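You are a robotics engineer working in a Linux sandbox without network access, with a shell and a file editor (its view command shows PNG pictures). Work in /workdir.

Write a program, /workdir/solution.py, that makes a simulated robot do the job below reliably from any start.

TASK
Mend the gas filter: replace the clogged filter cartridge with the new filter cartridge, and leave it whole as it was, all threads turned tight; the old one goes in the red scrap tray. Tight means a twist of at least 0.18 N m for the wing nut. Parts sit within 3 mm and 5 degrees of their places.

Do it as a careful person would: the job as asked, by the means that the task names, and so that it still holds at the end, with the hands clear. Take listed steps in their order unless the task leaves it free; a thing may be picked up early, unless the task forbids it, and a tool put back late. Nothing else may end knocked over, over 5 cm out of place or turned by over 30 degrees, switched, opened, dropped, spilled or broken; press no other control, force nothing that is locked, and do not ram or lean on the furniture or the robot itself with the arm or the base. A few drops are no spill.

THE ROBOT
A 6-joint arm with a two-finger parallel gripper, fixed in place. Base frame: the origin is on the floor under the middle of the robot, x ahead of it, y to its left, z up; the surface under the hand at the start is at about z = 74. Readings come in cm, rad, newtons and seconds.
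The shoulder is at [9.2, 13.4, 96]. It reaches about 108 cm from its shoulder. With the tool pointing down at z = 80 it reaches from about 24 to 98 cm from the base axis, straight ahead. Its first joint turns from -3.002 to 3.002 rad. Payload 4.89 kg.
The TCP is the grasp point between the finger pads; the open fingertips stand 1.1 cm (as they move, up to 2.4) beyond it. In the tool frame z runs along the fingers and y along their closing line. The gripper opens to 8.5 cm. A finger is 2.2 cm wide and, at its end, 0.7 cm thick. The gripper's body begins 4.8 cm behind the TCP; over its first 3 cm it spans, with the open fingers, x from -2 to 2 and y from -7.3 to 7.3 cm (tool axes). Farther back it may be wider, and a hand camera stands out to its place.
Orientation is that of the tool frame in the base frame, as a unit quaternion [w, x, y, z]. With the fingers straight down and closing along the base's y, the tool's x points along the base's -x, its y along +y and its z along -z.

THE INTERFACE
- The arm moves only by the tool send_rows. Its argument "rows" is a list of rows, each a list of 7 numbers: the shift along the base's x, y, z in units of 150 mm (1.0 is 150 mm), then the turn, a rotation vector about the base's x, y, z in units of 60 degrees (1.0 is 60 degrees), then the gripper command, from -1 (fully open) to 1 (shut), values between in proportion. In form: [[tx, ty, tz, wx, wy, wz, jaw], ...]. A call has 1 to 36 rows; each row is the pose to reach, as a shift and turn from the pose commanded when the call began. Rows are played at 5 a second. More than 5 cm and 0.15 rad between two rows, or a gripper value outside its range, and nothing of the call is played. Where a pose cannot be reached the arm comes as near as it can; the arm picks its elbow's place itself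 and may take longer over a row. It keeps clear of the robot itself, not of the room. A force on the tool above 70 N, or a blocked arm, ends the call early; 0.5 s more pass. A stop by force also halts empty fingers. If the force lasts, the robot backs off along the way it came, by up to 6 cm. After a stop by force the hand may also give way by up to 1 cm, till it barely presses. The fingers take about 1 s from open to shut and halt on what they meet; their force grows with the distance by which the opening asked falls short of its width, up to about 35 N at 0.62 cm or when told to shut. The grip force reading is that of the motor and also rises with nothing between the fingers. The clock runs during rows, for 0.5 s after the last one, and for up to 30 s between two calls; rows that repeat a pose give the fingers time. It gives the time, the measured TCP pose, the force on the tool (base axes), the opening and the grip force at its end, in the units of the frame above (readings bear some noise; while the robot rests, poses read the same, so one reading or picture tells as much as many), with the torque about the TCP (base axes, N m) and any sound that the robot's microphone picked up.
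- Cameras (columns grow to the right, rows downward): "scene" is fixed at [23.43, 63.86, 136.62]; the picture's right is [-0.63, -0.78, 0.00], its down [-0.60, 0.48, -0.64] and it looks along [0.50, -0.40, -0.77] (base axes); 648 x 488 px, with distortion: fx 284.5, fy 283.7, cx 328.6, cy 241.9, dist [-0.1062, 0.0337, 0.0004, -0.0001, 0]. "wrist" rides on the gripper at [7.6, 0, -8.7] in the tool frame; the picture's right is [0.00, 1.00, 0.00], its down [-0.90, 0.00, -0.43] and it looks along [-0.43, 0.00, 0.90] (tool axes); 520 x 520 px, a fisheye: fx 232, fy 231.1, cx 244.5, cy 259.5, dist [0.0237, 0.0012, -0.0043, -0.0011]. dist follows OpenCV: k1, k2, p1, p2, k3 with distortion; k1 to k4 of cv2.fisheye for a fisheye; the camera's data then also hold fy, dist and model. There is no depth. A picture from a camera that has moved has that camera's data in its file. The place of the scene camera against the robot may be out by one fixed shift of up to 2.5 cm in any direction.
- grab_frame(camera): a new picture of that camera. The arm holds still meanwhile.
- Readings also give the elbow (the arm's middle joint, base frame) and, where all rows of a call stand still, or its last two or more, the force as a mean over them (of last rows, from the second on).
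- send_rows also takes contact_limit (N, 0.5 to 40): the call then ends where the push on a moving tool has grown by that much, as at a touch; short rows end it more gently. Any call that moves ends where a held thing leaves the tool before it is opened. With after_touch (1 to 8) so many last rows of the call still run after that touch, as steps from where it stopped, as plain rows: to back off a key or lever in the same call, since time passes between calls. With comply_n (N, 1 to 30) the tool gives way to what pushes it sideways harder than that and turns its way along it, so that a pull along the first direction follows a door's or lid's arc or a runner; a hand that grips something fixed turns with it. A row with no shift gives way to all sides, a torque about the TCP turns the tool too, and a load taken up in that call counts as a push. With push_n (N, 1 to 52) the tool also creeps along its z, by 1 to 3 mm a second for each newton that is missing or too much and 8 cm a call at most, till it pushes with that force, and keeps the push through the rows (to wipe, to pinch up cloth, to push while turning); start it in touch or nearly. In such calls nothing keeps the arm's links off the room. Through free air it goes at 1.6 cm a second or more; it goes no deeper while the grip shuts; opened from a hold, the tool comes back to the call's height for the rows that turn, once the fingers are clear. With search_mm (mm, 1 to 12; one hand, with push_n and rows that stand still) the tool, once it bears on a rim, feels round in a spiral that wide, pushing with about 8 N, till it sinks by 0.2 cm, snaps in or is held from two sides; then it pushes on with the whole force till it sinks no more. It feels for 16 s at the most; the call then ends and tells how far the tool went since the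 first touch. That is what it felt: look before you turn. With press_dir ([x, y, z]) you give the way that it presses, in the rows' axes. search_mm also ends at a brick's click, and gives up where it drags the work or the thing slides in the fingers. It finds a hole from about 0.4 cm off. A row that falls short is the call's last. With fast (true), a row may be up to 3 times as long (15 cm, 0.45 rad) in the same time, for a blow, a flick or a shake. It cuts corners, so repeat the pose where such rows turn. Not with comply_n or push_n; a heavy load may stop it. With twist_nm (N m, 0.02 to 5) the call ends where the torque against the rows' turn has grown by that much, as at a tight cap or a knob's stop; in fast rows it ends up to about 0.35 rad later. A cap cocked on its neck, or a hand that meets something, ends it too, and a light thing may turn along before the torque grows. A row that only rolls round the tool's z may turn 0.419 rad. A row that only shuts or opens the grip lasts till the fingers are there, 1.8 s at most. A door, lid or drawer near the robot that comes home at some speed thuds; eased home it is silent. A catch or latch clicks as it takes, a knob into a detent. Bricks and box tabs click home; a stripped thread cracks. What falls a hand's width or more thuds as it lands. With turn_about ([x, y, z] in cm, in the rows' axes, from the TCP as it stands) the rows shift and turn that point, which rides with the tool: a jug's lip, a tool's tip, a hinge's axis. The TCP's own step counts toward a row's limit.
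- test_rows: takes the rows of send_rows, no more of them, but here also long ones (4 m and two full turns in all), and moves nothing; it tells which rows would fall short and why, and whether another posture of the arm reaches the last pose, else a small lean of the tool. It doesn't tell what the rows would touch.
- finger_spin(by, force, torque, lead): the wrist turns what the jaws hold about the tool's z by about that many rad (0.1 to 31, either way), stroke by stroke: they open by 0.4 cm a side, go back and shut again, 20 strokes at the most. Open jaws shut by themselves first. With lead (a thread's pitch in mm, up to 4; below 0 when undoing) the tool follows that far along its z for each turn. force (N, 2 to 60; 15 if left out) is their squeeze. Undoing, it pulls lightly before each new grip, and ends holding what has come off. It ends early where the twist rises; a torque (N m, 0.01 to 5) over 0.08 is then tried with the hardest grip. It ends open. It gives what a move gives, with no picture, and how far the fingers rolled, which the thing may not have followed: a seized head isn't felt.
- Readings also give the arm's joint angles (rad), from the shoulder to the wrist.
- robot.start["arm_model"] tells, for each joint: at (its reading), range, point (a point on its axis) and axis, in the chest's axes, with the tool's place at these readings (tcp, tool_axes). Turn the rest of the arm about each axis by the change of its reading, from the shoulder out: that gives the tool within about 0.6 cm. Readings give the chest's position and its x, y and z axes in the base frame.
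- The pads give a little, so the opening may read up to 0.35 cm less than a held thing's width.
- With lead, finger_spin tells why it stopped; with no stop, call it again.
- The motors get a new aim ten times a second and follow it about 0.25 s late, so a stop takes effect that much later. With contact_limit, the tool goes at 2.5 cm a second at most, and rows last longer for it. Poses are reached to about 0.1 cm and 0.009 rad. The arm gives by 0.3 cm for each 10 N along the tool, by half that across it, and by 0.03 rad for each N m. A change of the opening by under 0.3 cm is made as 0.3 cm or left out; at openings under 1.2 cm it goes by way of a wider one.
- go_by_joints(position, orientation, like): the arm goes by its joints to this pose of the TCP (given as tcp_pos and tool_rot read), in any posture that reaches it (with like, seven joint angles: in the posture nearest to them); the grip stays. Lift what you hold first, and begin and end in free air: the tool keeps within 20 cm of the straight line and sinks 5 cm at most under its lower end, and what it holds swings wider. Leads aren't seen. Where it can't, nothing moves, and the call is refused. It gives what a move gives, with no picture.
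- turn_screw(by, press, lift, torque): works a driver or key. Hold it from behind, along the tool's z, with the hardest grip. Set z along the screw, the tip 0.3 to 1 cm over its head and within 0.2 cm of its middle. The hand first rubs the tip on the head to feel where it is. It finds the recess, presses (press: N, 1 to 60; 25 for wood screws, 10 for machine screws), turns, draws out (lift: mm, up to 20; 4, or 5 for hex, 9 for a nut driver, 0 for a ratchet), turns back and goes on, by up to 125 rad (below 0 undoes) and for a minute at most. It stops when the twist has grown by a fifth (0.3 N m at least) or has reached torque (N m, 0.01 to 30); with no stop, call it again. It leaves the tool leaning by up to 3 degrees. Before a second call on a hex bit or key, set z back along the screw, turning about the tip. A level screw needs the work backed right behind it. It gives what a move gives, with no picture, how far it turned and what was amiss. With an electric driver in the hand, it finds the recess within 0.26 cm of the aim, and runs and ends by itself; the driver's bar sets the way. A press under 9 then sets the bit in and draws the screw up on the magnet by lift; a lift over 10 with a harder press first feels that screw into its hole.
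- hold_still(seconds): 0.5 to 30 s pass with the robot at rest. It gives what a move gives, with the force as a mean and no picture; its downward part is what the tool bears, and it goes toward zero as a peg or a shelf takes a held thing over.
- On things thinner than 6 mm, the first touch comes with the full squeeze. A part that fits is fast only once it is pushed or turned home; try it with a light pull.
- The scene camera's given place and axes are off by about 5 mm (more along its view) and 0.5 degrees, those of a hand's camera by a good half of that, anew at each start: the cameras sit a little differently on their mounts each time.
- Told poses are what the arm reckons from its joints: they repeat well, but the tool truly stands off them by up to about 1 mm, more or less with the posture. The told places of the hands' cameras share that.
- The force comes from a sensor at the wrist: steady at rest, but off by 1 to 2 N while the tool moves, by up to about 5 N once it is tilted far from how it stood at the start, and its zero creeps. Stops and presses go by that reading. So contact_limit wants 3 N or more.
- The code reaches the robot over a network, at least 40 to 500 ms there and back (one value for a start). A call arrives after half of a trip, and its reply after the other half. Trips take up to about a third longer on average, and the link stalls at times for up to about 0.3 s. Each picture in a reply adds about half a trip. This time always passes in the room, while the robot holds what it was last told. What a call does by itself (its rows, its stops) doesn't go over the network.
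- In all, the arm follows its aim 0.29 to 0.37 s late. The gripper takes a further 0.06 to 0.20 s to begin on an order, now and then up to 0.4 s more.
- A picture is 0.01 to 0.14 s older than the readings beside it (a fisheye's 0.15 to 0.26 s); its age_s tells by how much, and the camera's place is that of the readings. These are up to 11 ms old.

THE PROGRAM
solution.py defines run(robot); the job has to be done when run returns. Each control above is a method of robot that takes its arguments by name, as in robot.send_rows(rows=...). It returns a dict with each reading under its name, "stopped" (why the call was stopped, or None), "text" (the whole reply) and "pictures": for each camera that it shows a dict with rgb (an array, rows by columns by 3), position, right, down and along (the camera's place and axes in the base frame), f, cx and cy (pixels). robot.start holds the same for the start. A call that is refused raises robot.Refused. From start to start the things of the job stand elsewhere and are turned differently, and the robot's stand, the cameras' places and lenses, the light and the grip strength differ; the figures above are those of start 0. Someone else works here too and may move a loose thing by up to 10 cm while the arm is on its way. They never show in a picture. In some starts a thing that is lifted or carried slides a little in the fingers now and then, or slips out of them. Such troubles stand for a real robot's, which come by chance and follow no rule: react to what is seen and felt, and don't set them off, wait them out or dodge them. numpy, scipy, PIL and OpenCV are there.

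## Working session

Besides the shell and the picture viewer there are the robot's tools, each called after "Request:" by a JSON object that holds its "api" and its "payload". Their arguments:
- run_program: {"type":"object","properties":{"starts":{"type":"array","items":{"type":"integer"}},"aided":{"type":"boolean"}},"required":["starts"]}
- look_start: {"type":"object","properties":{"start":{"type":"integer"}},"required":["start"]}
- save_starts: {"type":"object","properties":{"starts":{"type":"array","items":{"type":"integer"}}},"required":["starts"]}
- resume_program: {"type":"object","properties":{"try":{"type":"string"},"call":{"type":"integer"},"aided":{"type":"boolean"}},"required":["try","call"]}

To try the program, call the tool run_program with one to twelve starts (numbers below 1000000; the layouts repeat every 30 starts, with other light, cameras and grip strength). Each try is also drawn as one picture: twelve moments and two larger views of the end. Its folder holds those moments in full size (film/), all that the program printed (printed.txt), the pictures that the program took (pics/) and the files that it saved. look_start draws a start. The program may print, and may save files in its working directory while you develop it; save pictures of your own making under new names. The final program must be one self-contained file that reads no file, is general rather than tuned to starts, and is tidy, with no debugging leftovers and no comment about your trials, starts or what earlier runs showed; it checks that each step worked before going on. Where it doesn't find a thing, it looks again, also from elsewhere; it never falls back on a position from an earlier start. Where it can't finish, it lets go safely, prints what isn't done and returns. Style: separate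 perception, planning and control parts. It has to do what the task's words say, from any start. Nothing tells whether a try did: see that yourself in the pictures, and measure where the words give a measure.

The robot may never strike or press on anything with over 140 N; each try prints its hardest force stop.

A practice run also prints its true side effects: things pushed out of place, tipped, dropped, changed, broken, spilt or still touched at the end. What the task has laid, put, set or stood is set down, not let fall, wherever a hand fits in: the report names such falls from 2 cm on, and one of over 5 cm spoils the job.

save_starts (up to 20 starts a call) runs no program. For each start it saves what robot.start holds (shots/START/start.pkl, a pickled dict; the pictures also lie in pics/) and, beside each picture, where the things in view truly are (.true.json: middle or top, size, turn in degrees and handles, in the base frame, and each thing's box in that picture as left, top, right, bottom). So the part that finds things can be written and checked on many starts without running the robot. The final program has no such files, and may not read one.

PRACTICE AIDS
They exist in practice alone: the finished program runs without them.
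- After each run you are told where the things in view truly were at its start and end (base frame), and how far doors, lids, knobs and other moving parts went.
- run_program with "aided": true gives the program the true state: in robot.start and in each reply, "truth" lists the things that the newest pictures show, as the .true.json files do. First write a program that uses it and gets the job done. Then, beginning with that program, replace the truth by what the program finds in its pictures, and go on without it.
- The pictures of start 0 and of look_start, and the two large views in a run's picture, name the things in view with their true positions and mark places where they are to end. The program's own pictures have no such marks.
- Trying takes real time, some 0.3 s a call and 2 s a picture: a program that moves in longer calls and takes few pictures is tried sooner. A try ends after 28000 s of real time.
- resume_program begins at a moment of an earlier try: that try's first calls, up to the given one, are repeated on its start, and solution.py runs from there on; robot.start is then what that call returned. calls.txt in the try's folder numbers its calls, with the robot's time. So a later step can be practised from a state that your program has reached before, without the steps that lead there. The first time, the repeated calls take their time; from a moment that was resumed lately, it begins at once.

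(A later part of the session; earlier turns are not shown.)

```bash
cd /workdir; cat src/p2_plan.py
```

```text
# ======================================================================================
# Planning
# ======================================================================================

FULL_OPENING = 8.5
OVERLOOK_Z = BENCH_Z + 33.0     # the hand clears everything on the bench at this height
HOVER_HEIGHT = 7.3              # whatever moves sideways stays this far above the bench
CAMERA_PLACE = (7.6, 0.0, -8.7)  # in the tool frame
MAX_STRETCH = 0.985
WRIST_RADIUS = 28.0             # the wrist and the fingers keep this far from the robot's axis
FINGER_RADIUS = 18.0
ROLL_LIMIT = 2.95
LEANS = np.radians(np.arange(-55, 36, 5))       # beyond these, the wrist or camera nears the bench


class ArmShape:
    """The arm's geometry, as far as reach and clearance need it."""

    def __init__(self, start):
        model, chest = start["arm_model"], np.array(start["chest axes"])
        points = start["chest position"] + np.array(model["point"] + [model["tcp"]]) @ chest
        axes = np.array(model["axis"]) @ chest

        def gap(joint, other):
            return np.linalg.norm(np.cross(points[other] - points[joint], axes[joint]))

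        self.base = point(points[0], points[1, 2])
        self.side = (points[6] - points[0]) @ axes[1]
        self.links = gap(1, 3) + gap(3, 4)
        self.wrist_link = abs((points[6] - points[5]) @ axes[5])
        self.tool_length = gap(5, 7)

    def bearing(self, place):
        return direction(place - self.base)

    def posture(self, pose):
        """How far the arm is stretched (1 is straight), its last joint, and its wrist's joints."""
        along = pose.axes[:, 2]
        wrist = pose.pos - self.tool_length * along
        swing = self.bearing(wrist) - np.arcsin(min(1.0, self.side / level_distance(wrist, self.base)))
        across = heading(swing + np.pi / 2)
        link = unit(np.cross(along, across))
        knuckle = wrist - self.wrist_link * link
        forearm_end = knuckle - self.side * across
        stretch = np.linalg.norm(forearm_end - self.base) / self.links
        roll = swing - pose.yaw + wrap(direction(link @ pose.axes * [-1, 1, 1]) - swing + pose.yaw)
        return stretch, roll, np.array([wrist, knuckle, forearm_end])

    def reaches(self, pose):
        stretch, roll, joints = self.posture(pose)
        return (stretch < MAX_STRETCH and abs(roll) < ROLL_LIMIT + 0.01
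                and (level_distance([pose.pos, joints[0]], self.base) > [FINGER_RADIUS, WRIST_RADIUS]).all())

    def off_body(self, pose):
        """A pose with the fingers down, moved outwards if it is too near to the robot's body."""
        missing = max(0.0, WRIST_RADIUS + 1.0 - level_distance(pose.pos, self.base))
        return pose.shifted(missing * heading(self.bearing(pose.pos)))

    def room_to_turn(self, pose, way):
        """How far the tool can still turn this way (1 or -1) about the vertical."""
        return ROLL_LIMIT + way * self.posture(pose)[1]

    def hull(self, pose, opening):
        """Middles and radii of balls that cover the fingers, gripper, camera and wrist."""
        half, tip = opening / 2, fingertip_reach(opening)
        pair = [(x, half + 0.35, tip - back, 0.45) for x in (-0.75, 0.75) for back in (0.4, 1.5)]
        pair += [(0, half + 1.3, tip - 3.6, 1.6), (0, 5.2, -6.3, 2.4)]
        body = [(0, 0, -7, 2.3), (0, 0, -10, 4.2), (0, 0, -14, 4.5), (0, 0, -19, 5.0), (8.3, 0, -10, 3.2)]
        balls = np.array(pair + [(x, -y, z, r) for x, y, z, r in pair] + body)
        middles = np.concatenate([pose.pos + balls[:, :3] @ pose.axes.T, self.posture(pose)[2]])
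        return middles, np.append(balls[:, 3], [6.0, 6.0, 6.5])


def outside(*gaps):
    """Distance from a solid, given the distances from its bounds that are square to each other."""
    gaps = np.stack(gaps)
    return np.linalg.norm(np.maximum(gaps, 0), axis=0) + np.minimum(gaps.max(0), 0)


def approach_opening(part):
    return min(FULL_OPENING, max(part.width + 2.6, WING_SPAN + 1.2))


def pad_pose(target, depth, yaw, lean, width):
    """The pose in which the pads reach depth below target, and have it in their middle at that level."""
    slope, side = max(abs(np.tan(lean)), 1e-6), np.copysign(1.0, lean)
    chord = min(depth / slope + depth * slope, FINGER_WIDTH / np.cos(lean))
    corner = Pose(target - depth * UP + side * (depth * slope - chord / 2) * heading(yaw), float(yaw), float(lean))
    return corner.shifted(-corner.axes @ [side * FINGER_WIDTH / 2, 0.0, fingertip_reach(width)])


def grip_pose(part, foot, yaw, lean=0.0):
    """The pose that has the pads on a part standing at foot."""
    depth = (part.height - part.tips) / 2
    return pad_pose(foot + (part.tips + depth) * UP, depth, yaw, lean, part.width)


def pinch(part, place, yaw):
    """The point between the pads' contacts with a part in any attitude, and its width there."""
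    corners = place.carry(part.corners)
    across = corners @ heading(yaw + np.pi / 2)
    contacts = np.array([corners[np.abs(across - end) < 0.2].mean(0) for end in (across.min(), across.max())])
    return point(contacts.mean(0), max(contacts[:, 2].min() - 0.2, corners[:, 2].min() + 0.04)), float(np.ptp(across))


def righted(hold):
    """The hold with the lean that stands the part up, or else lays it down; and the cost of that."""
    def tilt(lean):
        return np.arccos(np.clip(-np.sin(lean) * hold.inside.axis[0] - np.cos(lean) * hold.inside.axis[2], -1, 1))

    tilts, lying = tilt(LEANS), tilt(hold.lean) if 1.3 < tilt(hold.lean) < 2.3 else np.pi / 2
    costs = np.where(tilts < STANDING_TILT, 4.0 * tilts ** 2, 10.0 + 8.0 * (tilts - lying) ** 2)
    costs += 0.1 * np.abs(LEANS - hold.lean)
    return replace(hold, lean=float(LEANS[costs.argmin()])), float(costs.min())


def grips_along(part, place, yaw, skew):
    """The grips that face along yaw on a part in any attitude: cost, pose, opening to come with, and hold."""
    target, span = pinch(part, place, yaw)
    held = place.turned(skew, target)
    width = pinch(part, held, yaw)[1]
    room = target[2] - max(BENCH_Z, place.underside(part)[2])
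    askew = abs(held.axis[2] * (held.axis @ heading(yaw + np.pi / 2)))      # 0 where the pads lie flat on it
    for lean, shallower in product(LEANS, (0.0, 0.55)):
        depth = min(room, 1.2 * np.cos(lean) + FINGER_WIDTH / 2 * abs(np.sin(lean))) - shallower
        if depth > -0.1 and span < FULL_OPENING - 1.0:
            centred = pad_pose(target, depth, yaw, lean, width)
            for offset in (0.0, -0.7, 0.7):
                pose = centred.shifted(offset * heading(yaw))
                hold, cost = righted(Hold.between(part, held, pose))
                cost += 2.0 * abs(lean) + 3.0 * (shallower + abs(offset)) + 10.0 * askew
                yield cost, pose, min(FULL_OPENING, span + 1.2), hold


class Scene:
    """What is known of the things on the bench, and the plans that follow from it."""

    def __init__(self, shape):
        self.shape = shape
        self.filter = None      # the foot of the filter's axis
        self.valve_turn = None  # the direction of the valve's coil
        self.tray = None        # (middle, turn)
        self.leaflet = None     # (middle of its front foot, direction behind it)
        self.bench = None       # a BenchMap
        self.strange = None     # on its grid: where the survey showed neither bench nor a known thing
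        self.stack = {}         # part: placement on the post
        self.loose = {}         # part: placement on the bench or in the tray

    def seat(self, part):
        return self.filter + part.seat * UP

    def assume_closed(self, foot, wings=0.0):
        """Note that the filter stands at foot with its old parts in their seats."""
        self.filter = foot
        self.stack = {part: Placement.upright(self.seat(part), wings) for part in (OLD_CARTRIDGE, RING, BOWL, NUT)}

    def beyond_tray(self, points):
        """How far the points are outside the tray's walls, seen from above."""
        middle, turn = self.tray
        return np.maximum(np.abs((points - middle) @ heading(turn)) - TRAY_SIZE[0] / 2,
                          np.abs((points - middle) @ heading(turn + np.pi / 2)) - TRAY_SIZE[1] / 2)

    def pieces(self):
        """The corners of the convex pieces of all known things."""
        pieces = valve_pieces(self.filter, self.valve_turn or 0.0) + [cylinder(self.filter, 0.7, STUD_TOP)]
        pieces += self.bench.surroundings()
        for side in range(4):
            pieces.append(block(self.tray[0], self.tray[1] + side * np.pi / 2, TRAY_SIZE[side % 2] / 2, 1.0,
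                                TRAY_SIZE[1 - side % 2] + 1.0, TRAY_SIZE[2]))
        for part, place in (*self.stack.items(), *self.loose.items()):
            pieces += [place.carry(piece) for piece in part.pieces]
        if self.leaflet is not None:
            width, depth, tall = LEAFLET_SIZE
            section = ((-1.0, 0.0), (depth + 1.0, 0.0), (depth, tall), (depth / 2, tall), (depth / 4 - 1.0, tall / 2))
            pieces.append(Placement.upright(*self.leaflet).carry(
                np.array([(x, side * (width / 2 + 2.0), z) for x, z in section for side in (1, -1)])))
        return pieces

    # ---- Clearance -------------------------------------------------------------------

    def distance(self, points, ignore=()):
        """From each point to the nearest thing but the parts in ignore."""
        height = points[..., 2] - BENCH_Z
        gaps = [np.full(height.shape, 99.0)]
        if self.filter is not None:
            off_axis = level_distance(points, self.filter)
            gaps.append(outside(off_axis - 0.7, height - STUD_TOP))
            if self.valve_turn is None:
                gaps.append(outside(off_axis - VALVE_RADIUS, height - VALVE_BLOCKS[1][3]))
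            else:
                x, y = ((points - self.filter) @ heading(self.valve_turn + turn) for turn in (0.0, np.pi / 2))
                gaps += [outside(np.abs(x - middle) - length / 2, np.abs(y) - width / 2, height - top)
                         for middle, length, width, top in VALVE_BLOCKS]
        if self.tray is not None:
            gaps.append(outside(np.abs(self.beyond_tray(points) + 0.2) - 0.3, height - TRAY_SIZE[2]))
        if self.leaflet is not None:
            (foot, behind), (width, depth, tall) = self.leaflet, LEAFLET_SIZE
            back, side = ((points - foot) @ heading(behind + turn) for turn in (0.0, np.pi / 2))
            face = (height * depth / 2 - back * tall) / np.hypot(tall, depth / 2)
            section = np.maximum.reduce([face, height - tall, back - depth])
            gaps.append(outside(section - 1.0, np.abs(side) - width / 2 - 4.0))
        for part, place in (*self.stack.items(), *self.loose.items()):
            if part not in ignore:
                corners, middle = place.carry(part.corners), place.carry(part.middle)
                gaps.append(outside(level_distance(points, middle) - level_distance(corners, middle).max(),
                                    points[..., 2] - corners[:, 2].max()))
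        return np.min(gaps, 0)

    def clearance(self, poses, opening, hold=None, ignore=()):
        """The least gap round the hand and what it holds at these poses; -inf if out of reach."""
        if not all(self.shape.reaches(pose) for pose in poses):
            return -np.inf
        middles, radii = map(np.array, zip(*(self.shape.hull(pose, opening) for pose in poses)))
        gap = min((self.distance(middles, ignore) - radii).min(),
                  (middles[..., 2] - radii - BENCH_Z)[radii > 2].min())
        if self.bench is not None:
            gap = min(gap, (self.bench.within_walls(middles, self.shape.base) - radii).min())
        if hold is not None:
            corners = np.array([hold.placement(pose).carry(hold.part.corners) for pose in poses])
            gap = min(gap, self.distance(corners, ignore).min())
        return float(gap)

    # ---- Routes and viewpoints -------------------------------------------------------

    def ways(self, start, goal):
        """Ways from start to goal: straight; then up, over and down; then also drawn towards or from the base."""
        def drawn_in(pose, z, distance):
            return pose.shifted(-distance * heading(self.shape.bearing(pose.pos))).at_height(z)

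        yield [start, goal]
        for inward in (0.0, 8.0, 16.0, 26.0, -8.0, -16.0):
            for z in np.arange(max(start.pos[2], goal.pos[2]), OVERLOOK_Z + 4, 3.0):
                first, last = drawn_in(start, z, inward), drawn_in(goal, z, inward)
                middle = first.towards(last, 0.5)
                yield [start, first, last, goal]
                yield [start, start.at_height(z), drawn_in(middle, z, np.copysign(8.0, inward)),
                       goal.at_height(z), goal]
                if inward:
                    yield [start, first, replace(middle, lean=0.0), last, goal.shifted(5.0 * UP), goal]

    def route(self, start, goal, opening, hold=None):
        """The corners of the first way from start to goal that is clear."""
        ends = min(self.clearance([end], opening, hold) for end in (start, goal))
        wanted, best = np.clip(ends - 0.3, -0.5, 2.0), (min(-0.5, ends - 0.3), None)
        for way in self.ways(start, goal):
            poses = [pose for a, b in zip(way, way[1:]) for pose in a.steps_to(b, 1.5, 0.15)]
            gap = self.clearance(poses, opening, hold)
            if gap > best[0]:
                best = (gap, way[1:])
            if gap >= wanted:
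                break
        if best[1] is None:
            raise NoWay("there is no clear way for the hand")
        return best[1]

    def headroom(self, pose, opening, hold=None):
        """The first pose straight above this one in which the hand is clear of everything."""
        poses = [pose.shifted(rise * UP) for rise in np.arange(0.0, 20.0)]
        poses = [pose for pose in poses if pose.pos[2] > BENCH_Z + HOVER_HEIGHT + 2.0]
        return max(poses, key=lambda pose: min(1.2, self.clearance([pose], opening, hold)))

    def overlook(self, place, side=0.0, turn=0.0):
        """A pose high above place, or as near to it as the arm reaches."""
        bearing = self.shape.bearing(place)
        pose = Pose(point(place, OVERLOOK_Z) + side * heading(bearing + np.pi / 2), bearing + turn)
        while self.shape.posture(pose)[0] > 0.93:
            pose = pose.shifted(-heading(bearing))
        return pose

    def filter_viewpoints(self, twist):
        """Clear poses that show the closed filter from all round and from above."""
        bearing, top = self.shape.bearing(self.filter), self.seat(NUT) + WING_HEIGHT * UP
        poses = []
        for yaw in bearing + twist + np.array([2.0, 0.0, -2.0]):
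            poses += [Pose(top + 6.5 * UP + 6.0 * heading(yaw), yaw), Pose(top + 3.0 * UP, yaw)]
        return [pose for pose in poses if self.clearance([pose], FULL_OPENING) > 1.0]

    def viewpoints(self, place, height):
        """Clear poses that look down at place from up to three sides, from this height or more."""
        bearing, poses = self.shape.bearing(place), []
        for turns in ((2.0, 1.5, 1.0), (0.0, 0.4, -0.4), (-2.0, -1.5, -1.0)):
            options = (self.shape.off_body(Pose(place + rise * UP - back * heading(bearing + turn), bearing + turn))
                       for turn in turns for rise in height + np.arange(0, 13, 4) for back in (3.0, -3.0))
            poses.append(next((pose for pose in options if self.clearance([pose], FULL_OPENING) > 1.5), None))
        return [pose for pose in poses if pose]

    def next_lookout(self, near, visited):
        """The place over the known bench that is nearest to near and not yet searched, or None."""
        grid = self.bench.grid
        wanted = (self.bench.inland(grid) > 9.0) & (np.abs(level_distance(grid, self.shape.base) - 65) < 29)
        for place in visited:
            wanted &= level_distance(grid, place) > 20.0
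        return grid[wanted][level_distance(grid[wanted], near).argmin()] if wanted.any() else None

    def note_strange_things(self):
        grid = self.bench.grid
        self.strange = (self.bench.bare == 0) & (self.distance(grid) > 3.0) & (self.beyond_tray(grid) > 0)

    def is_familiar(self, place):
        """Whether anything unknown at place can only be a part that has got there since the survey."""
        near = level_distance(self.bench.grid, place) < 3.0
        return (self.strange[near] & (self.bench.inland(self.bench.grid[near]) > 1.0)).sum() < 0.1 * near.sum()

    def supports(self, part, place):
        """Whether a part could rest at place: on the bench, or else on the tray, the valve or another part."""
        underside = place.underside(part)
        touching = self.distance(place.carry(part.corners)).min() < 0.8
        return self.bench.inland(underside) > -0.5 and underside[2] < BENCH_Z + (5.5 if touching else 0.9)

    def neighbour(self, part, place):
        """A loose part on the bench that stands too close to a part at place for the fingers, or None."""
        middle = place.carry(part.middle)
        return next((other for other, there in self.loose.items() if self.beyond_tray(there.foot) > 0
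                     and level_distance(there.foot, middle) < part.extent + other.radius + 1.2), None)

    def viewpoint_of_top(self, part, place):
        """A clear pose that looks aslant at the top of a part in any attitude, or None."""
        top, bearing = place.carry(part.height * UP), self.shape.bearing(place.foot)
        turns = (0.0, 0.5, -0.5, 1.0, -1.0, 1.6, -1.6, 2.2, -2.2, 2.8)
        for rise, back, turn in product((9.5, 14.0), (6.0, 2.0, 10.0), turns):
            yaw = bearing + turn
            pose = self.shape.off_body(Pose(point(top, BENCH_Z + rise) - back * heading(yaw), yaw))
            slant = unit(pose.pos + pose.axes @ CAMERA_PLACE - top) @ place.axis
            if 0.5 < slant < 0.9 and self.clearance([pose], FULL_OPENING) > 1.5:
                return pose
        return None

    # ---- Grips and places ------------------------------------------------------------

    def approach_cost(self, part, pose, opening):
        """What the lack of room costs on the way straight down to a grip; inf where there is none."""
        rising = [pose.shifted(rise * UP) for rise in (0, 1.5, 3, 6, 9, STUD_TOP + 2.5)]
        gap = self.clearance(rising, opening, ignore=(part,))
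        return 1.5 * max(0.0, 2.5 - gap) ** 1.5 + 20.0 * max(0.0, -gap) if gap > -1.2 else np.inf

    def cheapest(self, part, options):
        """The best of options (cost, grip pose, opening, ...), once the room for each is counted."""
        best = (np.inf,)
        for option in sorted(options, key=lambda option: option[0]):
            if option[0] < best[0]:
                cost = option[0] + self.approach_cost(part, *option[1:3])
                if cost < best[0]:
                    best = (cost, *option[1:])
        if len(best) == 1:
            raise NoWay(f"the {part.name} cannot be reached")
        return best

    def choose_grip(self, part, place):
        """The best pose in which to grip a part that stands at place; None if there is no room."""
        bearing = self.shape.bearing(place.foot)
        if part is NUT:
            yaws = place.wings - FLAT_ANGLE + np.pi * np.arange(-2, 3)
        else:
            yaws = bearing + np.radians(np.arange(-165, 151, 15))
        leans = np.radians(np.arange(-42, 43, 6) if part.tips > 1 else np.arange(-18, 19, 6))
        leaning = 6.0 * np.abs(leans) + 8.0 * (leans != 0) * (part is NUT)     # a nut held aslant cannot be turned
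        options = [(cost + 0.5 * abs(yaw - bearing), grip_pose(part, place.foot, yaw, lean), approach_opening(part))
                   for yaw in yaws for lean, cost in zip(leans, leaning)]
        try:
            return self.cheapest(part, options)[1]
        except NoWay:
            return None

    def righting_grip(self, part, place, tried=()):
        """A grip on a part in any attitude: its cost, its pose, the opening to come with, and the hold.

        It is chosen so that the part can be set down upright, and unlike the poses tried.
        """
        bearing = self.shape.bearing(place.foot)
        if abs(place.axis[2]) > 0.94:
            square, spacing = place.wings, np.pi / (2 if part is NUT else 12)
        else:
            square, spacing = direction(place.axis), np.pi / 2
        options = []
        for yaw in bearing + wrap(square + np.radians(np.arange(0, 360, 15)) - bearing + 0.2) - 0.2:
            skew = wrap(yaw - square, spacing)      # the closing pads turn the part by this much
            cost = 0.2 * abs(yaw - bearing) + 10.0 * abs(skew)
            for extra, pose, opening, hold in grips_along(part, place, yaw, skew) if abs(skew) < 0.6 else ():
                repeats = sum(abs(old.yaw - yaw) < 0.2 and level_distance(old.pos, pose.pos) < 2.5 for old in tried)
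                options.append((cost + extra + 4.0 * repeats, pose, opening, hold))
        return self.cheapest(part, options)

    def carrying_yaw(self, hold, foot, height, near):
        """The yaw nearest to near at which the hand has room to lower the part from height onto foot.

        A part that will not stand upright is laid so that it can be righted from there.
        """
        ignore = tuple(self.stack) if level_distance(foot, self.filter) < 1.0 else ()

        def cost(yaw):
            poses = [hold.pose_for(point(foot, z), yaw) for z in (foot[2], BENCH_Z + height)]
            gap = self.clearance(poses, approach_opening(hold.part), ignore=ignore)
            return abs(yaw - near) + 4.0 * max(0.0, 2.0 - gap)

        def cost_of_righting(yaw):
            try:
                return self.righting_grip(hold.part, hold.placement(hold.pose_for(foot, yaw)))[0]
            except NoWay:
                return 99.0

        costs = {float(yaw): cost(yaw) for yaw in near + np.radians(np.arange(-345, 346, 15))}
        yaws = [yaw for yaw in sorted(costs, key=costs.get) if np.isfinite(costs[yaw])]
        if not yaws:
            raise JobError(f"the place for the {hold.part.name} cannot be reached")
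        if hold.stands:
            return yaws[0]
        return min(yaws[::2], key=lambda yaw: 0.5 * costs[yaw] + cost_of_righting(yaw))

    def nut_grip(self, foot, wings, way):
        """The pose on the flats of the nut's hub that leaves most room to turn it this way."""
        poses = [grip_pose(NUT, foot, wings + way * FLAT_ANGLE + k * np.pi) for k in range(-3, 4)]
        return max(filter(self.shape.reaches, poses), key=lambda pose: self.shape.room_to_turn(pose, way))

    def parking_spot(self, part, elbow_room, avoid=()):
        """A bare place near the filter and in easy reach, if possible with elbow_room round it.

        A part that can roll is kept on the side of the filter that has most bench behind it.
        """
        grid, bare = self.bench.grid, self.bench.room
        gap = np.minimum.reduce([self.distance(grid + 0.5 * UP) - 1.0, self.beyond_tray(grid) - 1.0,
                                 *(level_distance(grid, foot) - 2.0 for foot in avoid)])
        room, radius = np.minimum(bare, gap), level_distance(grid, self.shape.base)
        cost = (level_distance(grid, self.filter) + 6.0 * np.maximum(0, 7.0 - room)
                + 2.0 * np.maximum(0, elbow_room - gap) + 1.5 * np.maximum(0, np.abs(radius - 58) - 18))
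        if self.leaflet is not None:
            foot, behind = self.leaflet
            cost += np.maximum(0, (grid - foot) @ heading(behind) + 14)
        if not part.wings:
            beyond = self.filter + 45.0 * unit(grid - self.filter)
            cost += 0.5 * np.maximum(0, level_distance(beyond, self.shape.base) - 75)
            cost -= 0.4 * np.minimum(self.bench.inland(beyond), 20)
        best = np.unravel_index(cost.argmin(), cost.shape)
        if room[best] < 3.5:
            raise JobError("there is no free place on the bench")
        return grid[best]
```

```bash
cd /workdir; cat src/p1_perc.py | head -330
```

```text
# ======================================================================================
# Perception
# ======================================================================================

def step_up(x, width):
    return 0.5 + 0.5 * np.tanh(x / width)


def sample(image, pixels):
    """Bilinear samples of an image; zero outside it."""
    flat = pixels.reshape(-1, 2).astype(np.float32)
    count = len(flat)
    padded = np.pad(flat, ((0, -count % 256), (0, 0))).reshape(-1, 256, 2)
    values = cv2.remap(image, padded, None, cv2.INTER_LINEAR)
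    return values.reshape((-1,) + image.shape[2:])[:count].reshape(pixels.shape[:-1] + image.shape[2:])


def classify_colours(rgb):
    """Soft colour classes of each pixel, judged against the bench, which is the bluest large thing."""
    smooth, level = cv2.GaussianBlur(rgb, (0, 0), 0.8), np.median(rgb)
    logs = np.log(smooth + 0.06 * level + 1.0)
    warmth = logs[..., 0] - logs[..., 2]
    redness = logs[..., 0] - logs[..., 1]
    lit = smooth.mean(2) >= 0.4 * level
    blue = lit & (warmth < np.percentile(warmth[lit], 3) + 0.33)
    warmth -= np.median(warmth[blue])
    redness -= np.median(redness[blue])
    bench = step_up(0.27 - warmth, 0.08)
    red = step_up(redness - 0.75 - 0.12 * np.maximum(warmth, 1.0), 0.1)
    brass = step_up(warmth - 0.95, 0.15) * (1 - red)
    grey = np.maximum(1 - bench - red - brass, 0)
    return np.dstack([bench, grey, brass, red]).astype(np.float32)


class View:
    """One picture and the geometry of its camera."""

    def __init__(self, picture, tool=None, opening=None):
        """tool is (position, axes) for the camera that rides on the gripper."""
        self.picture, self.tool, self.opening = picture, tool, opening
        self.eye = np.array(picture["position"])
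        self.axes = np.array([picture["right"], picture["down"], picture["along"]]).T
        rgb = picture["rgb"].astype(np.float32)
        self.colours = classify_colours(rgb)
        level = np.median(rgb[rgb.max(2) > 8])
        self.shades = np.sqrt(cv2.GaussianBlur(rgb, (0, 0), 0.8) / level)

    def correct(self, mount_error):
        """Apply a shift of the camera on its mount, given in its own axes."""
        self.eye = self.picture["position"] + self.axes @ mount_error

    def project(self, points):
        pic = self.picture
        x, y, z = np.moveaxis((points - self.eye) @ self.axes, -1, 0)
        k = np.pad(np.asarray(pic.get("dist", ()), float), (0, 5))
        if pic.get("model") == "fisheye":
            r = np.maximum(np.hypot(x, y), 1e-9)
            t = np.arctan2(r, z)
            scale = t * np.polyval([k[3], k[2], k[1], k[0], 1.0], t * t) / r
            u, v = x * scale, y * scale
        else:
            x, y = x / np.maximum(z, 1e-3), y / np.maximum(z, 1e-3)
            r2 = x * x + y * y
            scale = np.polyval([k[4], k[1], k[0], 1.0], np.minimum(r2, 4.0))
            u = x * scale + 2 * k[2] * x * y + k[3] * (r2 + 2 * x * x)
            v = y * scale + 2 * k[3] * x * y + k[2] * (r2 + 2 * y * y)
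        return np.stack([pic["cx"] + pic["f"] * u, pic["cy"] + pic.get("fy", pic["f"]) * v], -1) - 0.5

    def sees(self, points):
        """Which points lie in the picture and are not behind the gripper."""
        pixels = self.project(points)
        size = np.array(self.colours.shape[1::-1])
        seen = ((pixels > 2) & (pixels < size - 3)).all(-1)
        seen &= unit(points - self.eye) @ self.axes[:, 2] > 0.5
        if self.tool is None:
            return seen
        position, axes = self.tool
        eye, ray = (self.eye - position) @ axes, (points - self.eye) @ axes
        enters, leaves = ((x - eye[0]) / np.minimum(ray[..., 0], -1e-6) for x in (1.25, -1.25))
        passes_tips = (fingertip_reach(self.opening) + 0.3 - eye[2]) / np.maximum(ray[..., 2], 1e-6)
        share = np.minimum(np.minimum(leaves, passes_tips), 1.0)
        finger = (share > enters) & (np.abs(eye[1] + share * ray[..., 1]) > self.opening / 2 - 0.15)
        palm = (enters < 1) & (eye[2] + enters * ray[..., 2] < -3.0)
        return seen & ~finger & ~palm

    def colours_at(self, points):
        """Colour classes at these points; all zero where they are not seen."""
        return sample(self.colours, self.project(points)) * self.sees(points)[..., None]


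# ---- Coarse search by colour ---------------------------------------------------------

def grid_round(middle, reach, step):
    """A square grid of points at the height of middle, indexed [x, y]."""
    ticks = np.arange(-reach, reach + step / 2, step)
    x, y = np.meshgrid(ticks, ticks, indexing="ij")
    return np.stack([x, y, np.zeros_like(x)], -1) + middle


def agreement(views, pattern, classes, places=1):
    """For each place, how well the points pattern(view) show these colour classes."""
    shown, seen, total = np.zeros(places), np.zeros(places), np.zeros(places)
    for view in views:
        points, counted = pattern(view)
        colours = view.colours_at(points) * counted[..., None]
        shown += colours[..., list(classes)].sum((1, 2))
        seen += colours.sum((1, 2))
        total = np.maximum(total, counted.sum(1))
    return (shown + 0.25) / (np.maximum(seen, 0.7 * total) + 0.5)


def facing(feet, axis, eye):
    """Unit vectors across the axis, towards the eye and sideways, and the eye's distance."""
    towards = eye - feet
    towards = towards - (towards @ axis)[..., None] * axis
    near = unit(towards + [1e-4, 2e-4, 3e-4])
    return near, np.cross(axis, near), np.linalg.norm(towards, axis=-1)


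def rim_pattern(feet, axis, rims, outside=None):
    """A pattern of points on rims (radius, height, first angle, last angle, count).

    Angles count from the side of the eye. With outside, a part, the points count only
    where that part does not cover them.
    """
    radius, height, angle = np.concatenate(
        [np.stack([np.full(n, r), np.full(n, h), np.linspace(a, b, n)]) for r, h, a, b, n in rims], 1)

    def pattern(view):
        near, side, _ = facing(feet, axis, view.eye)
        points = (feet[:, None] + height[:, None] * axis
                  + (radius * np.cos(angle))[:, None] * near[:, None]
                  + (radius * np.sin(angle))[:, None] * side[:, None])
        counted = np.ones(points.shape[:2], bool)
        if outside is not None:
            rays = unit(points - view.eye)
            climb = rays @ axis
            climb = np.where(np.abs(climb) < 1e-3, 1e-3, climb)
            for level in np.linspace(0, outside.height, 5):
                crossing = points + rays * ((level - height) / climb)[..., None]
                off_axis = np.linalg.norm(crossing - feet[:, None] - level * axis, axis=-1)
                counted &= off_axis > outside.radius + 0.25
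        return points, counted
    return pattern


def wing_pattern(feet, angles):
    """A pattern of points on the upper edges of the wings of upright nuts."""
    spans = np.array([-2.0, -1.7, -1.4, -1.1, 1.1, 1.4, 1.7, 2.0])
    heights = np.minimum(np.abs(spans) + 0.2, WING_HEIGHT - 0.1)
    points = feet[:, None] + spans[:, None] * heading(angles)[:, None] + heights[:, None] * UP
    return lambda view: (points, np.ones(points.shape[:2], bool))


def top_score(views, part, feet, axis=UP):
    """How well the colours of the part's top show, for each of the feet."""
    face = [(part.bore + share * (part.radius - part.bore), part.height, -3.0, 3.0, 12) for share in (0.35, 0.7)]
    return agreement(views, rim_pattern(feet, axis, face), part.top, len(feet))


def standing_score(views, part, feet, ground=BENCH):
    """How much the pictures look like the part standing upright at each of the feet."""
    r, h, count = part.radius, part.height, len(feet)
    around = [(r + 0.55, level, -3.0, 3.0, 16) for level in (0, h / 2, h)]
    score = top_score(views, part, feet)
    score *= agreement(views, rim_pattern(feet, UP, around, part), (ground,), count) ** 2
    if part.flank:
        flank = [(0.8 * r, share * h, -0.9, 0.9, 5) for share in (0.15, 0.35, 0.55)]
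        slant = np.mean([level_distance(view.eye, feet) > 3 * r for view in views], 0)
        solid = part.top + part.flank
        score *= (slant * agreement(views, rim_pattern(feet, UP, flank), part.flank, count) ** 0.5
                  + (1 - slant) * agreement(views, rim_pattern(feet, UP, flank), set(solid), count))
    return score


def filter_score(views, feet):
    """How much the pictures look like the closed filter standing at each of the feet."""
    whole, top, count = (-3.0, 3.0), BOWL.seat + BOWL.height, len(feet)
    brass = [(2.1, top, *whole, 14), (2.2, 8.0, -1.2, 1.2, 6), (2.2, 6.0, -1.2, 1.2, 6)]
    beside = [(4.2, top, 1.6, 4.7, 10), (9.0, 0.0, -2.4, 2.4, 14)]
    return (agreement(views, rim_pattern(feet, UP, brass), (BRASS,), count)
            * agreement(views, rim_pattern(feet, UP, [(0.6, top + 1, *whole, 8)]), (GREY,), count) ** 0.3
            * agreement(views, rim_pattern(feet, UP, [(3.8, 0.5, *whole, 14)]), (GREY, BRASS), count)
            * agreement(views, rim_pattern(feet, UP, beside), (BENCH,), count) ** 0.5)


def best_place(views, score, middle, reach, step, probe, allowed=None):
    """The best scoring place near middle and its score; only places with something at probe count."""
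    feet = grid_round(middle, reach, step).reshape(-1, 3)
    colours = np.array([view.colours_at(feet + probe) for view in views])
    likely = colours[..., BENCH].sum(0) < 0.6 * colours.sum((0, 2))
    if allowed is not None:
        likely &= allowed(feet)
    feet = feet[likely]
    if not len(feet):
        return middle, 0.0
    scores = np.concatenate([score(views, chunk) for chunk in np.array_split(feet, len(feet) // 2000 + 1)])
    return feet[scores.argmax()], float(scores.max())


def colour_map(views, middle, reach, step):
    """A grid, and on it the colour classes that each view shows there."""
    grid = grid_round(middle, reach, step)
    return grid, np.array([view.colours_at(grid) for view in views])


def match_shape(grid, layers, angles):
    """Best place and turn of a flat shape: layers are (map, mask(along, across)) pairs."""
    step = grid[1, 0, 0] - grid[0, 0, 0]
    offsets = grid_round(np.zeros(3), step * np.ceil(27 / step), step)
    best = (0.0, grid[0, 0], 0.0)
    for angle in angles:
        along, across = offsets @ heading(angle), offsets @ heading(angle + np.pi / 2)
        score = 1.0
        for layer, mask in layers:
            kernel = mask(along, across).astype(np.float32)
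            score = score * cv2.filter2D(layer.astype(np.float32), -1, kernel / kernel.sum(),
                                         borderType=cv2.BORDER_CONSTANT)
        peak = np.unravel_index(score.argmax(), score.shape)
        if score[peak] > best[0]:
            best = (float(score[peak]), grid[peak], angle)
    return best


def find_tray(view, middle, reach, step):
    """The tray's (middle, turn), or None."""
    grid, (colours,) = colour_map([view], middle + 0.7 * TRAY_SIZE[2] * UP, reach, step)

    def beyond(along, across):
        return np.maximum(np.abs(along) - TRAY_SIZE[0] / 2, np.abs(across) - TRAY_SIZE[1] / 2)

    score, place, angle = match_shape(
        grid, [(colours[..., RED], lambda a, b: beyond(a, b) < 0),
               (1 - colours[..., RED], lambda a, b: (beyond(a, b) > 0) & (beyond(a, b) < 2)),
               (0.5 + 0.5 * colours[..., BENCH], lambda a, b: (beyond(a, b) > 2) & (beyond(a, b) < 5))],
        np.radians(np.arange(0, 180, 6)))
    return (point(place, middle[2]), angle) if score > 0.25 else None


def shows_tray_floor(view, middle):
    """Whether the view shows red, and no bench, round middle."""
    shown = view.colours_at(grid_round(middle, 3.0, 0.5)).sum((0, 1))
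    return shown[RED] > 10 * shown[BENCH] + 10


def find_leaflet(views, middle):
    """The middle of the leaflet's front foot and the direction behind it, or None."""
    grid, colours = colour_map(views, middle, 65, 1.0)
    bench = colours[..., BENCH].max(0)
    covered = (1 - bench) * (colours.sum(3).max(0) > 0.5)
    half = LEAFLET_SIZE[0] / 2
    score, place, angle = match_shape(
        grid, [(covered, lambda t, s: (t > 0) & (t < 4) & (np.abs(s) < half)),
               (bench, lambda t, s: (t < 0) & (t > -3) & (np.abs(s) < half)),
               (1 - covered, lambda t, s: (np.abs(t - 1) < 2) & (np.abs(s - half - 2.5) < 2)),
               (1 - covered, lambda t, s: (np.abs(t - 1) < 2) & (np.abs(s + half + 2.5) < 2))],
        np.radians(np.arange(0, 360, 3)))
    return (place, angle) if score > 0.4 else None


class BenchMap:
    """Where the bench has been seen bare, on a grid round middle."""

    INSET = 5.0     # of the outline; narrow things of the bench's colour do not count as bench

    def __init__(self, middle, views, step=0.5):
        self.grid, self.step = grid_round(middle, 85, step), step
        self.bare = np.zeros(self.grid.shape[:2], np.uint8)
        self.room = None        # how far bare bench extends round each point
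        self.outline = None     # the corners of the known bench, anticlockwise
        self.add(views)

    def add(self, views):
        for view in views:
            self.bare |= view.colours_at(self.grid)[..., BENCH] > 0.5
        padded = np.pad(cv2.medianBlur(self.bare, 3), 1)
        self.room = self.step * cv2.distanceTransform(padded, cv2.DIST_L2, 5)[1:-1, 1:-1]
        _, labels, stats, _ = cv2.connectedComponentsWithStats((self.room > self.INSET).astype(np.uint8))
        cells = self.grid[labels == 1 + stats[1:, cv2.CC_STAT_AREA].argmax()][:, :2].astype(np.float32)
        corners = cv2.approxPolyDP(cv2.convexHull(cells), 0.7, True)[:, 0]
        self.outline = np.array([point(corner, BENCH_Z) for corner in corners])

    def edges(self):
        """For each edge of the known bench: a point on it, and unit vectors along it and outwards."""
        along = unit(np.roll(self.outline, -1, 0) - self.outline)
        outwards = np.cross(along, UP)
        return zip(self.outline + self.INSET * outwards, along, outwards)

    def inland(self, points):
        """How far the points are inside the edges."""
        return np.min([(corner - points) @ outwards for corner, _, outwards in self.edges()], 0)

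    def is_bare_round(self, place):
        return self.bare[np.abs(level_distance(self.grid, place) - 6.0) < 1.0].mean() > 0.85

    def within_walls(self, points, base):
        """How far the points are from where walls may stand: just past the edges that face away from base."""
        return np.min([(corner - points) @ outwards + 3.0 for corner, _, outwards in self.edges()
                       if (corner - base) @ outwards > 0], 0)

    def surroundings(self):
        """Flat pieces that cover what shows beyond the edges."""
        return [np.array([corner + a * along + b * outwards for a, b in product((-60, 200), (-0.5, 60))])
                for corner, along, outwards in self.edges()]


def wing_angle(views, foot, ground):
    """The line of the wings of a nut that stands at foot, and how plainly they show."""
    angles = np.radians(np.arange(0, 180, 2.0))
    feet = np.tile(foot, (len(angles), 1))
    others = [c for c in (BENCH, GREY, BRASS) if c != ground] if ground == BENCH else [GREY]
    score = agreement(views, wing_pattern(feet, angles), others, len(angles))
    score = sum(np.roll(score, k) for k in range(-3, 4)) / 7
    return float(angles[score.argmax()]), float(score.max() - np.median(score))


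def brass_share(views, part, place):
    """The largest share of a part at place that any of the views shows brass-coloured."""
    points = place.carry(part.middle + 0.6 * (part.corners - part.middle))
    return max(view.colours_at(points)[..., BRASS].mean() for view in views)


def hole_contrast(view, place):
    """How much darker than its surroundings the hole shows in the top of a bowl at place: 0 to 1."""
    middles = grid_round(BOWL.height * UP, 0.5, 0.1).reshape(-1, 1, 3)
    circle = heading(np.linspace(0, 2 * np.pi, 12, endpoint=False))
    hole, around = (sample(view.shades, view.project(place.carry(middles + radius * circle))).mean(2) ** 2
                    for radius in (0.15, 0.95))
    return float((1 - hole.mean(1) / np.percentile(around, 20, axis=1)).max())
```

```bash
cd /workdir; sed -n 331,600p src/p1_perc.py; cat src/p3_ctrl.py
```

```text
# ---- Fine fit to edges ---------------------------------------------------------------

def outline(part, place, eye):
    """Points on the edges of the part, the edges' directions there, and which face the eye."""
    near, side, distance = facing(place.foot, place.axis, eye)
    points, tangents, visible = [], [], []
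    for radius, height, half in part.arcs:
        count = int(np.clip(12 * radius, 9, 26))
        angle = np.linspace(-1.45, 1.45, count) + (np.pi if half == "far" else 0)
        cos, sin = np.cos(angle)[:, None], np.sin(angle)[:, None]
        points.append(place.foot + height * place.axis + radius * (cos * near + sin * side))
        tangents.append(cos * side - sin * near)
        visible.append((height > part.height / 2) | (cos[:, 0] * distance > 1.3 * radius))
    return np.concatenate(points), np.concatenate(tangents), np.concatenate(visible)


def edge_normals(view, points, tangents):
    pixels = view.project(points)
    along = unit(view.project(points + 0.02 * tangents) - pixels)
    return pixels, along[..., ::-1] * [1.0, -1.0]


def edge_strength(view, pixels, normals):
    """How sharply the colour changes across these pixels: 0 to 1."""
    along = normals[..., ::-1] * [1.0, -1.0]
    change = sum(sample(view.shades, pixels + k * along + normals)
                 - sample(view.shades, pixels + k * along - normals) for k in (-1.2, 0.0, 1.2))
    size = np.linalg.norm(change, axis=-1) / 3
    return size / (size + 0.08)


def edge_score(view, part, place, shifts):
    """How well the part's outline lies on edges of the picture, for each shift of it."""
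    points, tangents, visible = outline(part, place, view.eye)
    points = points[visible] + shifts[:, None]
    seen = view.sees(points)
    strength = edge_strength(view, *edge_normals(view, points, tangents[visible]))
    return (strength * seen).sum(1) / np.maximum(seen.sum(1), 0.6 * visible.sum())


def nearest_edges(view, part, place, reach):
    """For each outline point: the edge found within reach pixels, its normal and its weight."""
    points, tangents, visible = outline(part, place, view.eye)
    pixels, normals = edge_normals(view, points, tangents)
    offsets = np.arange(-reach, reach + 0.01, 0.25)
    strength = edge_strength(view, pixels[:, None] + offsets[:, None] * normals[:, None], normals[:, None])
    peaks = np.pad((strength[:, 1:-1] >= strength[:, :-2]) & (strength[:, 1:-1] > strength[:, 2:]),
                   ((0, 0), (1, 1)))
    merit = strength * peaks * np.exp(-0.5 * (offsets / reach) ** 2)
    weights = merit.max(1) * visible * view.sees(points)
    return pixels + offsets[merit.argmax(1)][:, None] * normals, normals, weights


def fit_edges(view, part, place_of, spreads):
    """Values, each about its spread or less, that lay the outline at place_of(values) on edges.

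    Also gives the share of the outline that then lies on edges.
    """
    values = np.zeros(len(spreads))
    for reach in (3.0, 2.0, 2.0):
        found, normals, weights = nearest_edges(view, part, place_of(values), reach)

        def misses(trial):
            return ((view.project(outline(part, place_of(trial), view.eye)[0]) - found) * normals).sum(1)

        def residuals(trial):
            miss = misses(trial)
            return np.concatenate([2.0 * weights * miss / (1 + (miss / 0.6) ** 2) ** 0.35, trial / spreads])

        values = least_squares(residuals, values, x_scale=spreads, max_nfev=15).x
    on_edge = (np.abs(misses(values)) < 0.8) & (weights > 0.2)
    return values, float(on_edge.sum() / max((weights > 0).sum(), 0.4 * len(weights)))


def refine_standing(view, part, foot, reach, depth=0.0):
    """The exact foot of a part that stands within reach of foot, and the quality of the fit.

    Its distance from the camera may be out by up to depth.
    """
    ray = unit(foot + part.height * UP - view.eye)
    level = grid_round(np.zeros(3), reach, min(0.08, reach / 8)).reshape(-1, 3)
    shifts = np.concatenate([level + farther * ray for farther in np.arange(-depth, depth + 0.01, 0.3)])
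    foot = foot + shifts[edge_score(view, part, Placement.upright(foot), shifts).argmax()]
    spreads = np.array([0.5, 0.5, 0.02 + depth])
    shift, quality = fit_edges(view, part, lambda shift: Placement.upright(foot + shift), spreads)
    return foot + shift, quality


def fit_height(view, part, foot, lowest, highest):
    """The foot of an upright part that is between lowest and highest above foot, and the fit's score."""
    shifts = np.arange(lowest, highest + 0.01, 0.04)[:, None] * UP
    scores = edge_score(view, part, Placement.upright(foot), shifts)
    return foot + shifts[scores.argmax()], float(scores.max())


def fit_on_post(views, part, seat):
    """The best placement of a part that hangs on the post at or above its seat, maybe askew; and its quality."""
    play = max(part.radius - 1.7, 0.2)
    level = grid_round(np.zeros(3), play, 0.1 + play / 10).reshape(-1, 3)
    shifts = np.concatenate([level + rise * UP for rise in np.arange(-0.1, 1.3, 0.1 + play / 10)])
    leaning = [tilt * heading(turn) for tilt in (0.17, 0.34) for turn in np.radians(np.arange(0, 360, 30))]
    best = (0.0, None)
    for turn in [np.zeros(3)] + (leaning if part is not NUT else []):
        axes = Rotation.from_rotvec(turn).as_matrix()
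        place = Placement(seat + part.middle - axes @ part.middle, axes)
        scores = np.mean([edge_score(view, part, place, shifts) for view in views], 0) - 0.08 * np.linalg.norm(turn)
        if scores.max() > best[0]:
            best = (scores.max(), place.shifted(shifts[scores.argmax()]))
    place = best[1]
    quality = np.mean([fit_edges(view, part, place.shifted, np.full(3, 0.05))[1] for view in views])
    return place, float(quality * min(1.0, top_score(views, part, place.foot[None], place.axis)[0] / 0.75))


def calibrate(views, foot):
    """The wrist camera's mount error and the bowl's foot, from views all round the closed filter.

    Also gives the number of views that agree with them.
    """
    lid = replace(BOWL, arcs=BOWL.arcs[:2])
    error = np.zeros(3)
    for reach, depth in ((1.2, 0.9), (0.4, 0.3)):
        for view in views:
            view.correct(error)
        fits = [refine_standing(view, lid, foot, reach, depth) for view in views]
        good = np.array([quality > 0.65 for _, quality in fits])

        def misses(values):
            return np.array([seen + view.axes @ (values[:3] - error) - point(values[3:], foot[2])
                             for view, (seen, _) in zip(views, fits)]) * good[:, None]

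        values = least_squares(lambda values: np.append(misses(values), 0.05 * values[:3]),
                               np.append(error, foot[:2]), loss="soft_l1", f_scale=0.06).x
        agreeing = int((good & (np.linalg.norm(misses(values), axis=1) < 0.25)).sum())
        error, foot = values[:3], point(values[3:], foot[2])
    for view in views:
        view.correct(error)
    return error, foot, agreeing


# ---- Parts in any attitude, by their silhouettes -------------------------------------

class TopView:
    """A picture redrawn on a level plane: 1 where a thing shows, -1 on bench or tray, else 0.

    The known pieces are left out, but for a flat brass top, against which grey things show.
    """

    def __init__(self, view, middle, reach, step, known=(), brass_top=None):
        self.eye, self.step = view.eye, step
        self.grid = grid_round(middle, reach, step)
        colours = view.colours_at(self.grid)
        evidence = colours @ [-1.0, 1.0, 1.0, -1.0] * (1 - self.grown(self.silhouette(known), 0.25))
        if brass_top is not None:
            higher = [piece for piece in known if piece[:, 2].max() > brass_top[:, 2].max() + 0.1]
            higher = [np.maximum(piece, [-np.inf, -np.inf, brass_top[0, 2]]) for piece in higher]
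            covered = self.grown(self.silhouette(higher) | (1 - self.silhouette([brass_top])), 0.1)
            evidence += colours @ [0.0, 1.0, -1.0, 0.0] * (1 - covered)
        self.evidence = evidence.astype(np.float32)

    def silhouette(self, pieces):
        mask, origin = np.zeros(self.grid.shape[:2], np.uint8), self.grid[0, 0]
        for corners in pieces:
            rays = corners - self.eye
            flat = self.eye + rays * (origin[2] - self.eye[2]) / np.minimum(rays[:, 2:], -1.0)
            cells = 16 * (flat - origin)[:, 1::-1] / self.step
            cv2.fillConvexPoly(mask, cv2.convexHull(cells.astype(np.int32)), 1, shift=4)
        return mask

    def disc(self, radius):
        size = 2 * int(round(radius / self.step)) + 1
        return cv2.getStructuringElement(cv2.MORPH_ELLIPSE, (size, size))

    def grown(self, mask, margin):
        return cv2.dilate(mask, self.disc(margin))

    def gain(self, pieces):
        """The area that speaks for these pieces, less that which speaks against them."""
        return float(self.evidence[self.silhouette(pieces) > 0].sum()) * self.step ** 2

    def within(self, radius):
        """Round each point, the area where a thing shows and the area where anything does."""
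        kernel = self.disc(radius).astype(np.float32) * self.step ** 2
        return np.array([cv2.filter2D(layer, -1, kernel, borderType=cv2.BORDER_CONSTANT)
                         for layer in (np.maximum(self.evidence, 0), np.abs(self.evidence))])


def find_valve_turn(views, foot):
    """The direction from the filter's axis to the valve's coil."""
    tops = [TopView(view, foot, 12, 0.2) for view in views]
    return max(np.radians(np.arange(0, 360, 2.0)),
               key=lambda turn: sum(top.gain(valve_pieces(foot, turn)) for top in tops))


def likely_spots(views, part, middle, reach, known, brass_top=None, count=3):
    """The places near middle where something unknown of about the part's size shows, best first."""
    tops = [TopView(view, middle + 0.8 * part.radius * UP, reach, 0.2, known, brass_top) for view in views]
    inner, near, far = (sum(top.within(radius) for top in tops)
                        for radius in (0.9 * part.radius, 1.25 * part.extent, 1.25 * part.extent + 1.5))
    around = far - near
    score = inner[0] / (inner[1] + part.radius ** 2) * (1 - around[0] / (around[1] + 0.5)) ** 3
    grid, spots = tops[0].grid, []
    score *= 1 - 0.3 * level_distance(grid, middle) / reach
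    while len(spots) < count and score.max() > 0.2:
        spots.append(point(grid[np.unravel_index(score.argmax(), score.shape)], middle[2]))
        score *= level_distance(grid, spots[-1]) > 2 * part.extent
    return spots


def climb(score, values, steps, halvings):
    """Search along one value at a time for the highest score; gives the score and the values."""
    best = score(values)
    for moves in (np.diag(steps)[np.nonzero(steps)] / 2 ** k for k in range(halvings + 1)):
        improved = True
        while improved:
            improved = False
            for move in (*moves, *-moves):
                trial = score(values + move)
                if trial > best + 1e-4:
                    best, values, improved = trial, values + move, True
    return best, values


def fit_silhouette(views, part, spot, known, brass_top=None):
    """The placement near spot that best explains the silhouettes, and how well: 0 to 1."""
    tops = [TopView(view, spot + part.radius * UP, 3 + 2 * part.extent, part.extent / 32, known, brass_top)
            for view in views]

    def placement(start, values):
        """start turned by values[3:], with its underside at spot + values[:3]."""
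        place = Placement(spot, (Rotation.from_rotvec(values[3:]) * start).as_matrix())
        return place.shifted(spot + point(values, abs(values[2])) - place.underside(part))

    def fit(start, values, steps, halvings):
        def score(values):
            place = placement(start, values)
            gain = np.mean([top.gain([place.carry(piece) for piece in part.pieces]) for top in tops])
            return gain / part.extent ** 2 - 0.03 * abs(values[2])

        return *climb(score, values, np.array(steps), halvings), start

    def match(place):
        shown = missed = area = 0.0
        for top in tops:
            inside = top.silhouette([place.carry(piece) for piece in part.pieces])
            beside = top.grown(inside, 1.2) - inside
            shown += (np.maximum(top.evidence, 0) * inside).sum()
            missed += (np.maximum(-top.evidence, 0) * inside + np.maximum(top.evidence, 0) * beside).sum()
            area += inside.sum()
        return float(shown / max(shown + missed, 0.4 * area, 1.0))

    turns = np.radians(np.arange(0, 360 if part is NUT else 180, 30))
    best = []
    for tilt, tries, freedom in ((0.0, turns[:6 if part is NUT else 1], 0.0), (np.pi / 2, turns, 1.0)):
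        rough = [fit(Rotation.from_euler("ZX", [turn, tilt]), np.zeros(6), [0.8, 0.8, 0, 0, 0, 0.2], 1)
                 for turn in tries]
        rough.sort(key=lambda result: -result[0])
        steps = [0.3, 0.3, 0.3 * freedom, 0.2 * freedom, 0.2 * freedom, 0.2]
        _, values, start = max((fit(start, values, steps, 3) for _, values, start in rough[:3]),
                               key=lambda result: result[0])
        place = placement(start, values)
        best.append((place, match(place)))
    standing, fallen = best
    return standing if standing[1] > fallen[1] - 0.04 else fallen
# ======================================================================================
# Control
# ======================================================================================

ROW_SHIFT, ROW_TURN, ROWS_PER_CALL = 15.0, np.radians(60), 36
TOUCH = 4.0     # the push, in N, that counts as a contact


class Arm:
    """Moves the arm and fingers, and keeps track of the pose that was last commanded."""

    def __init__(self, robot):
        self.robot = robot
        self.reading = robot.start
        self.opening = FULL_OPENING
        self.resync()

    # ---- Readings --------------------------------------------------------------------

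    @property
    def tool_axes(self):
        return Rotation.from_quat(np.roll(self.reading["tool_rot"], -1)).as_matrix()

    @property
    def measured(self):
        axes, joints = self.tool_axes, self.reading["joint angles"]
        rough = joints[0] - joints[-1]
        yaw = rough + wrap(np.arctan2(-axes[0, 1], axes[1, 1]) - rough)
        return Pose(np.array(self.reading["tcp_pos"], float), float(yaw), float(np.arctan2(-axes[2, 0], -axes[2, 2])))

    @property
    def upward_force(self):
        return self.reading.get("mean force", self.reading["force"])[2]

    @property
    def pressed(self):
        """Whether the hand at rest bears on something."""
        return np.linalg.norm(self.reading["force"]) > 15.0

    @property
    def twist(self):
        """Torque against tightening."""
        return self.reading["ft_torque"][2]

    @property
    def width(self):
        return self.reading["width"]

    @property
    def gripping(self):
        return self.width > self.opening + 0.3 and self.reading["gripper_force"] > 6

    def resync(self):
        self.pose, self.axes = self.measured, self.tool_axes

    # ---- Moves; each gives why it was stopped, or None -------------------------------

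    def send(self, shifts, turns, **options):
        jaw = float(np.clip(1 - 2 * self.opening / FULL_OPENING, -1, 1))
        rows = [[*map(float, shift / ROW_SHIFT), *map(float, turn / ROW_TURN), jaw]
                for shift, turn in zip(shifts, turns)]
        self.reading = self.robot.send_rows(rows=rows, **options)
        return self.reading["stopped"] or ("out of reach" if "out of reach" in self.reading["text"] else None)

    def straighten(self):
        """Take out any sideways tilt that a stop has left the tool with."""
        tilt = Rotation.from_matrix(self.pose.axes @ self.axes.T).as_rotvec()
        if np.linalg.norm(tilt) > 0.02:
            shares = even_shares(np.linalg.norm(tilt) / 0.1)
            self.send(shares * np.zeros(3), shares * tilt)
            self.axes = self.pose.axes

    def play(self, poses, **options):
        self.straighten()
        while poses:
            count = next((k for k, pose in enumerate(poses) if k == ROWS_PER_CALL
                          or abs(pose.yaw - self.pose.yaw) > 2.9), len(poses))
            batch, poses = poses[:count], poses[count:]
            stopped = self.send([pose.pos - self.pose.pos for pose in batch],
                                [Rotation.from_matrix(pose.axes @ self.axes.T).as_rotvec() for pose in batch],
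                                **options)
            if stopped:
                self.resync()
                return stopped
            self.pose, self.axes = batch[-1], batch[-1].axes
        return None

    def move(self, *corners, step=3.0, rest=0, **options):
        """Straight lines through the corners, step cm a row; then rest rows of standing still."""
        poses = [self.pose]
        for corner in corners:
            poses += poses[-1].steps_to(corner, step, 0.125)
        return self.play(poses[1:] + poses[-1:] * rest, **options)

    def roll(self, angle, rise=0.0, step=0.4, **options):
        """Turn about the vertical through the TCP."""
        shares = even_shares(abs(angle) / step)
        stopped = self.send(shares * rise * UP, shares * angle * UP, **options)
        if stopped:
            self.resync()
        else:
            self.pose = replace(self.pose.shifted(rise * UP), yaw=self.pose.yaw + angle)
            self.axes = Rotation.from_rotvec(angle * UP).as_matrix() @ self.axes
        return stopped

    def rest(self, rows=3):
        if self.send(np.zeros((rows, 3)), np.zeros((rows, 3))):
            self.resync()

    def set_opening(self, opening, rows=1):
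        self.opening = opening
        self.rest(rows)

    def close_on(self, part):
        """Grip firmly; whether the part is then squarely between the pads."""
        self.set_opening(part.width - 1.0, rows=3)
        return self.gripping and abs(self.width - part.width) < 0.4

    def feel_for_hole(self, push):
        """Spiral on a rim until the held part sinks onto the post."""
        self.send(np.zeros((2, 3)), np.zeros((2, 3)), push_n=push, search_mm=5, press_dir=[0.0, 0.0, -1.0])
        self.resync()

    def picture(self, camera):
        return self.robot.grab_frame(camera=camera)["pictures"][camera]
```

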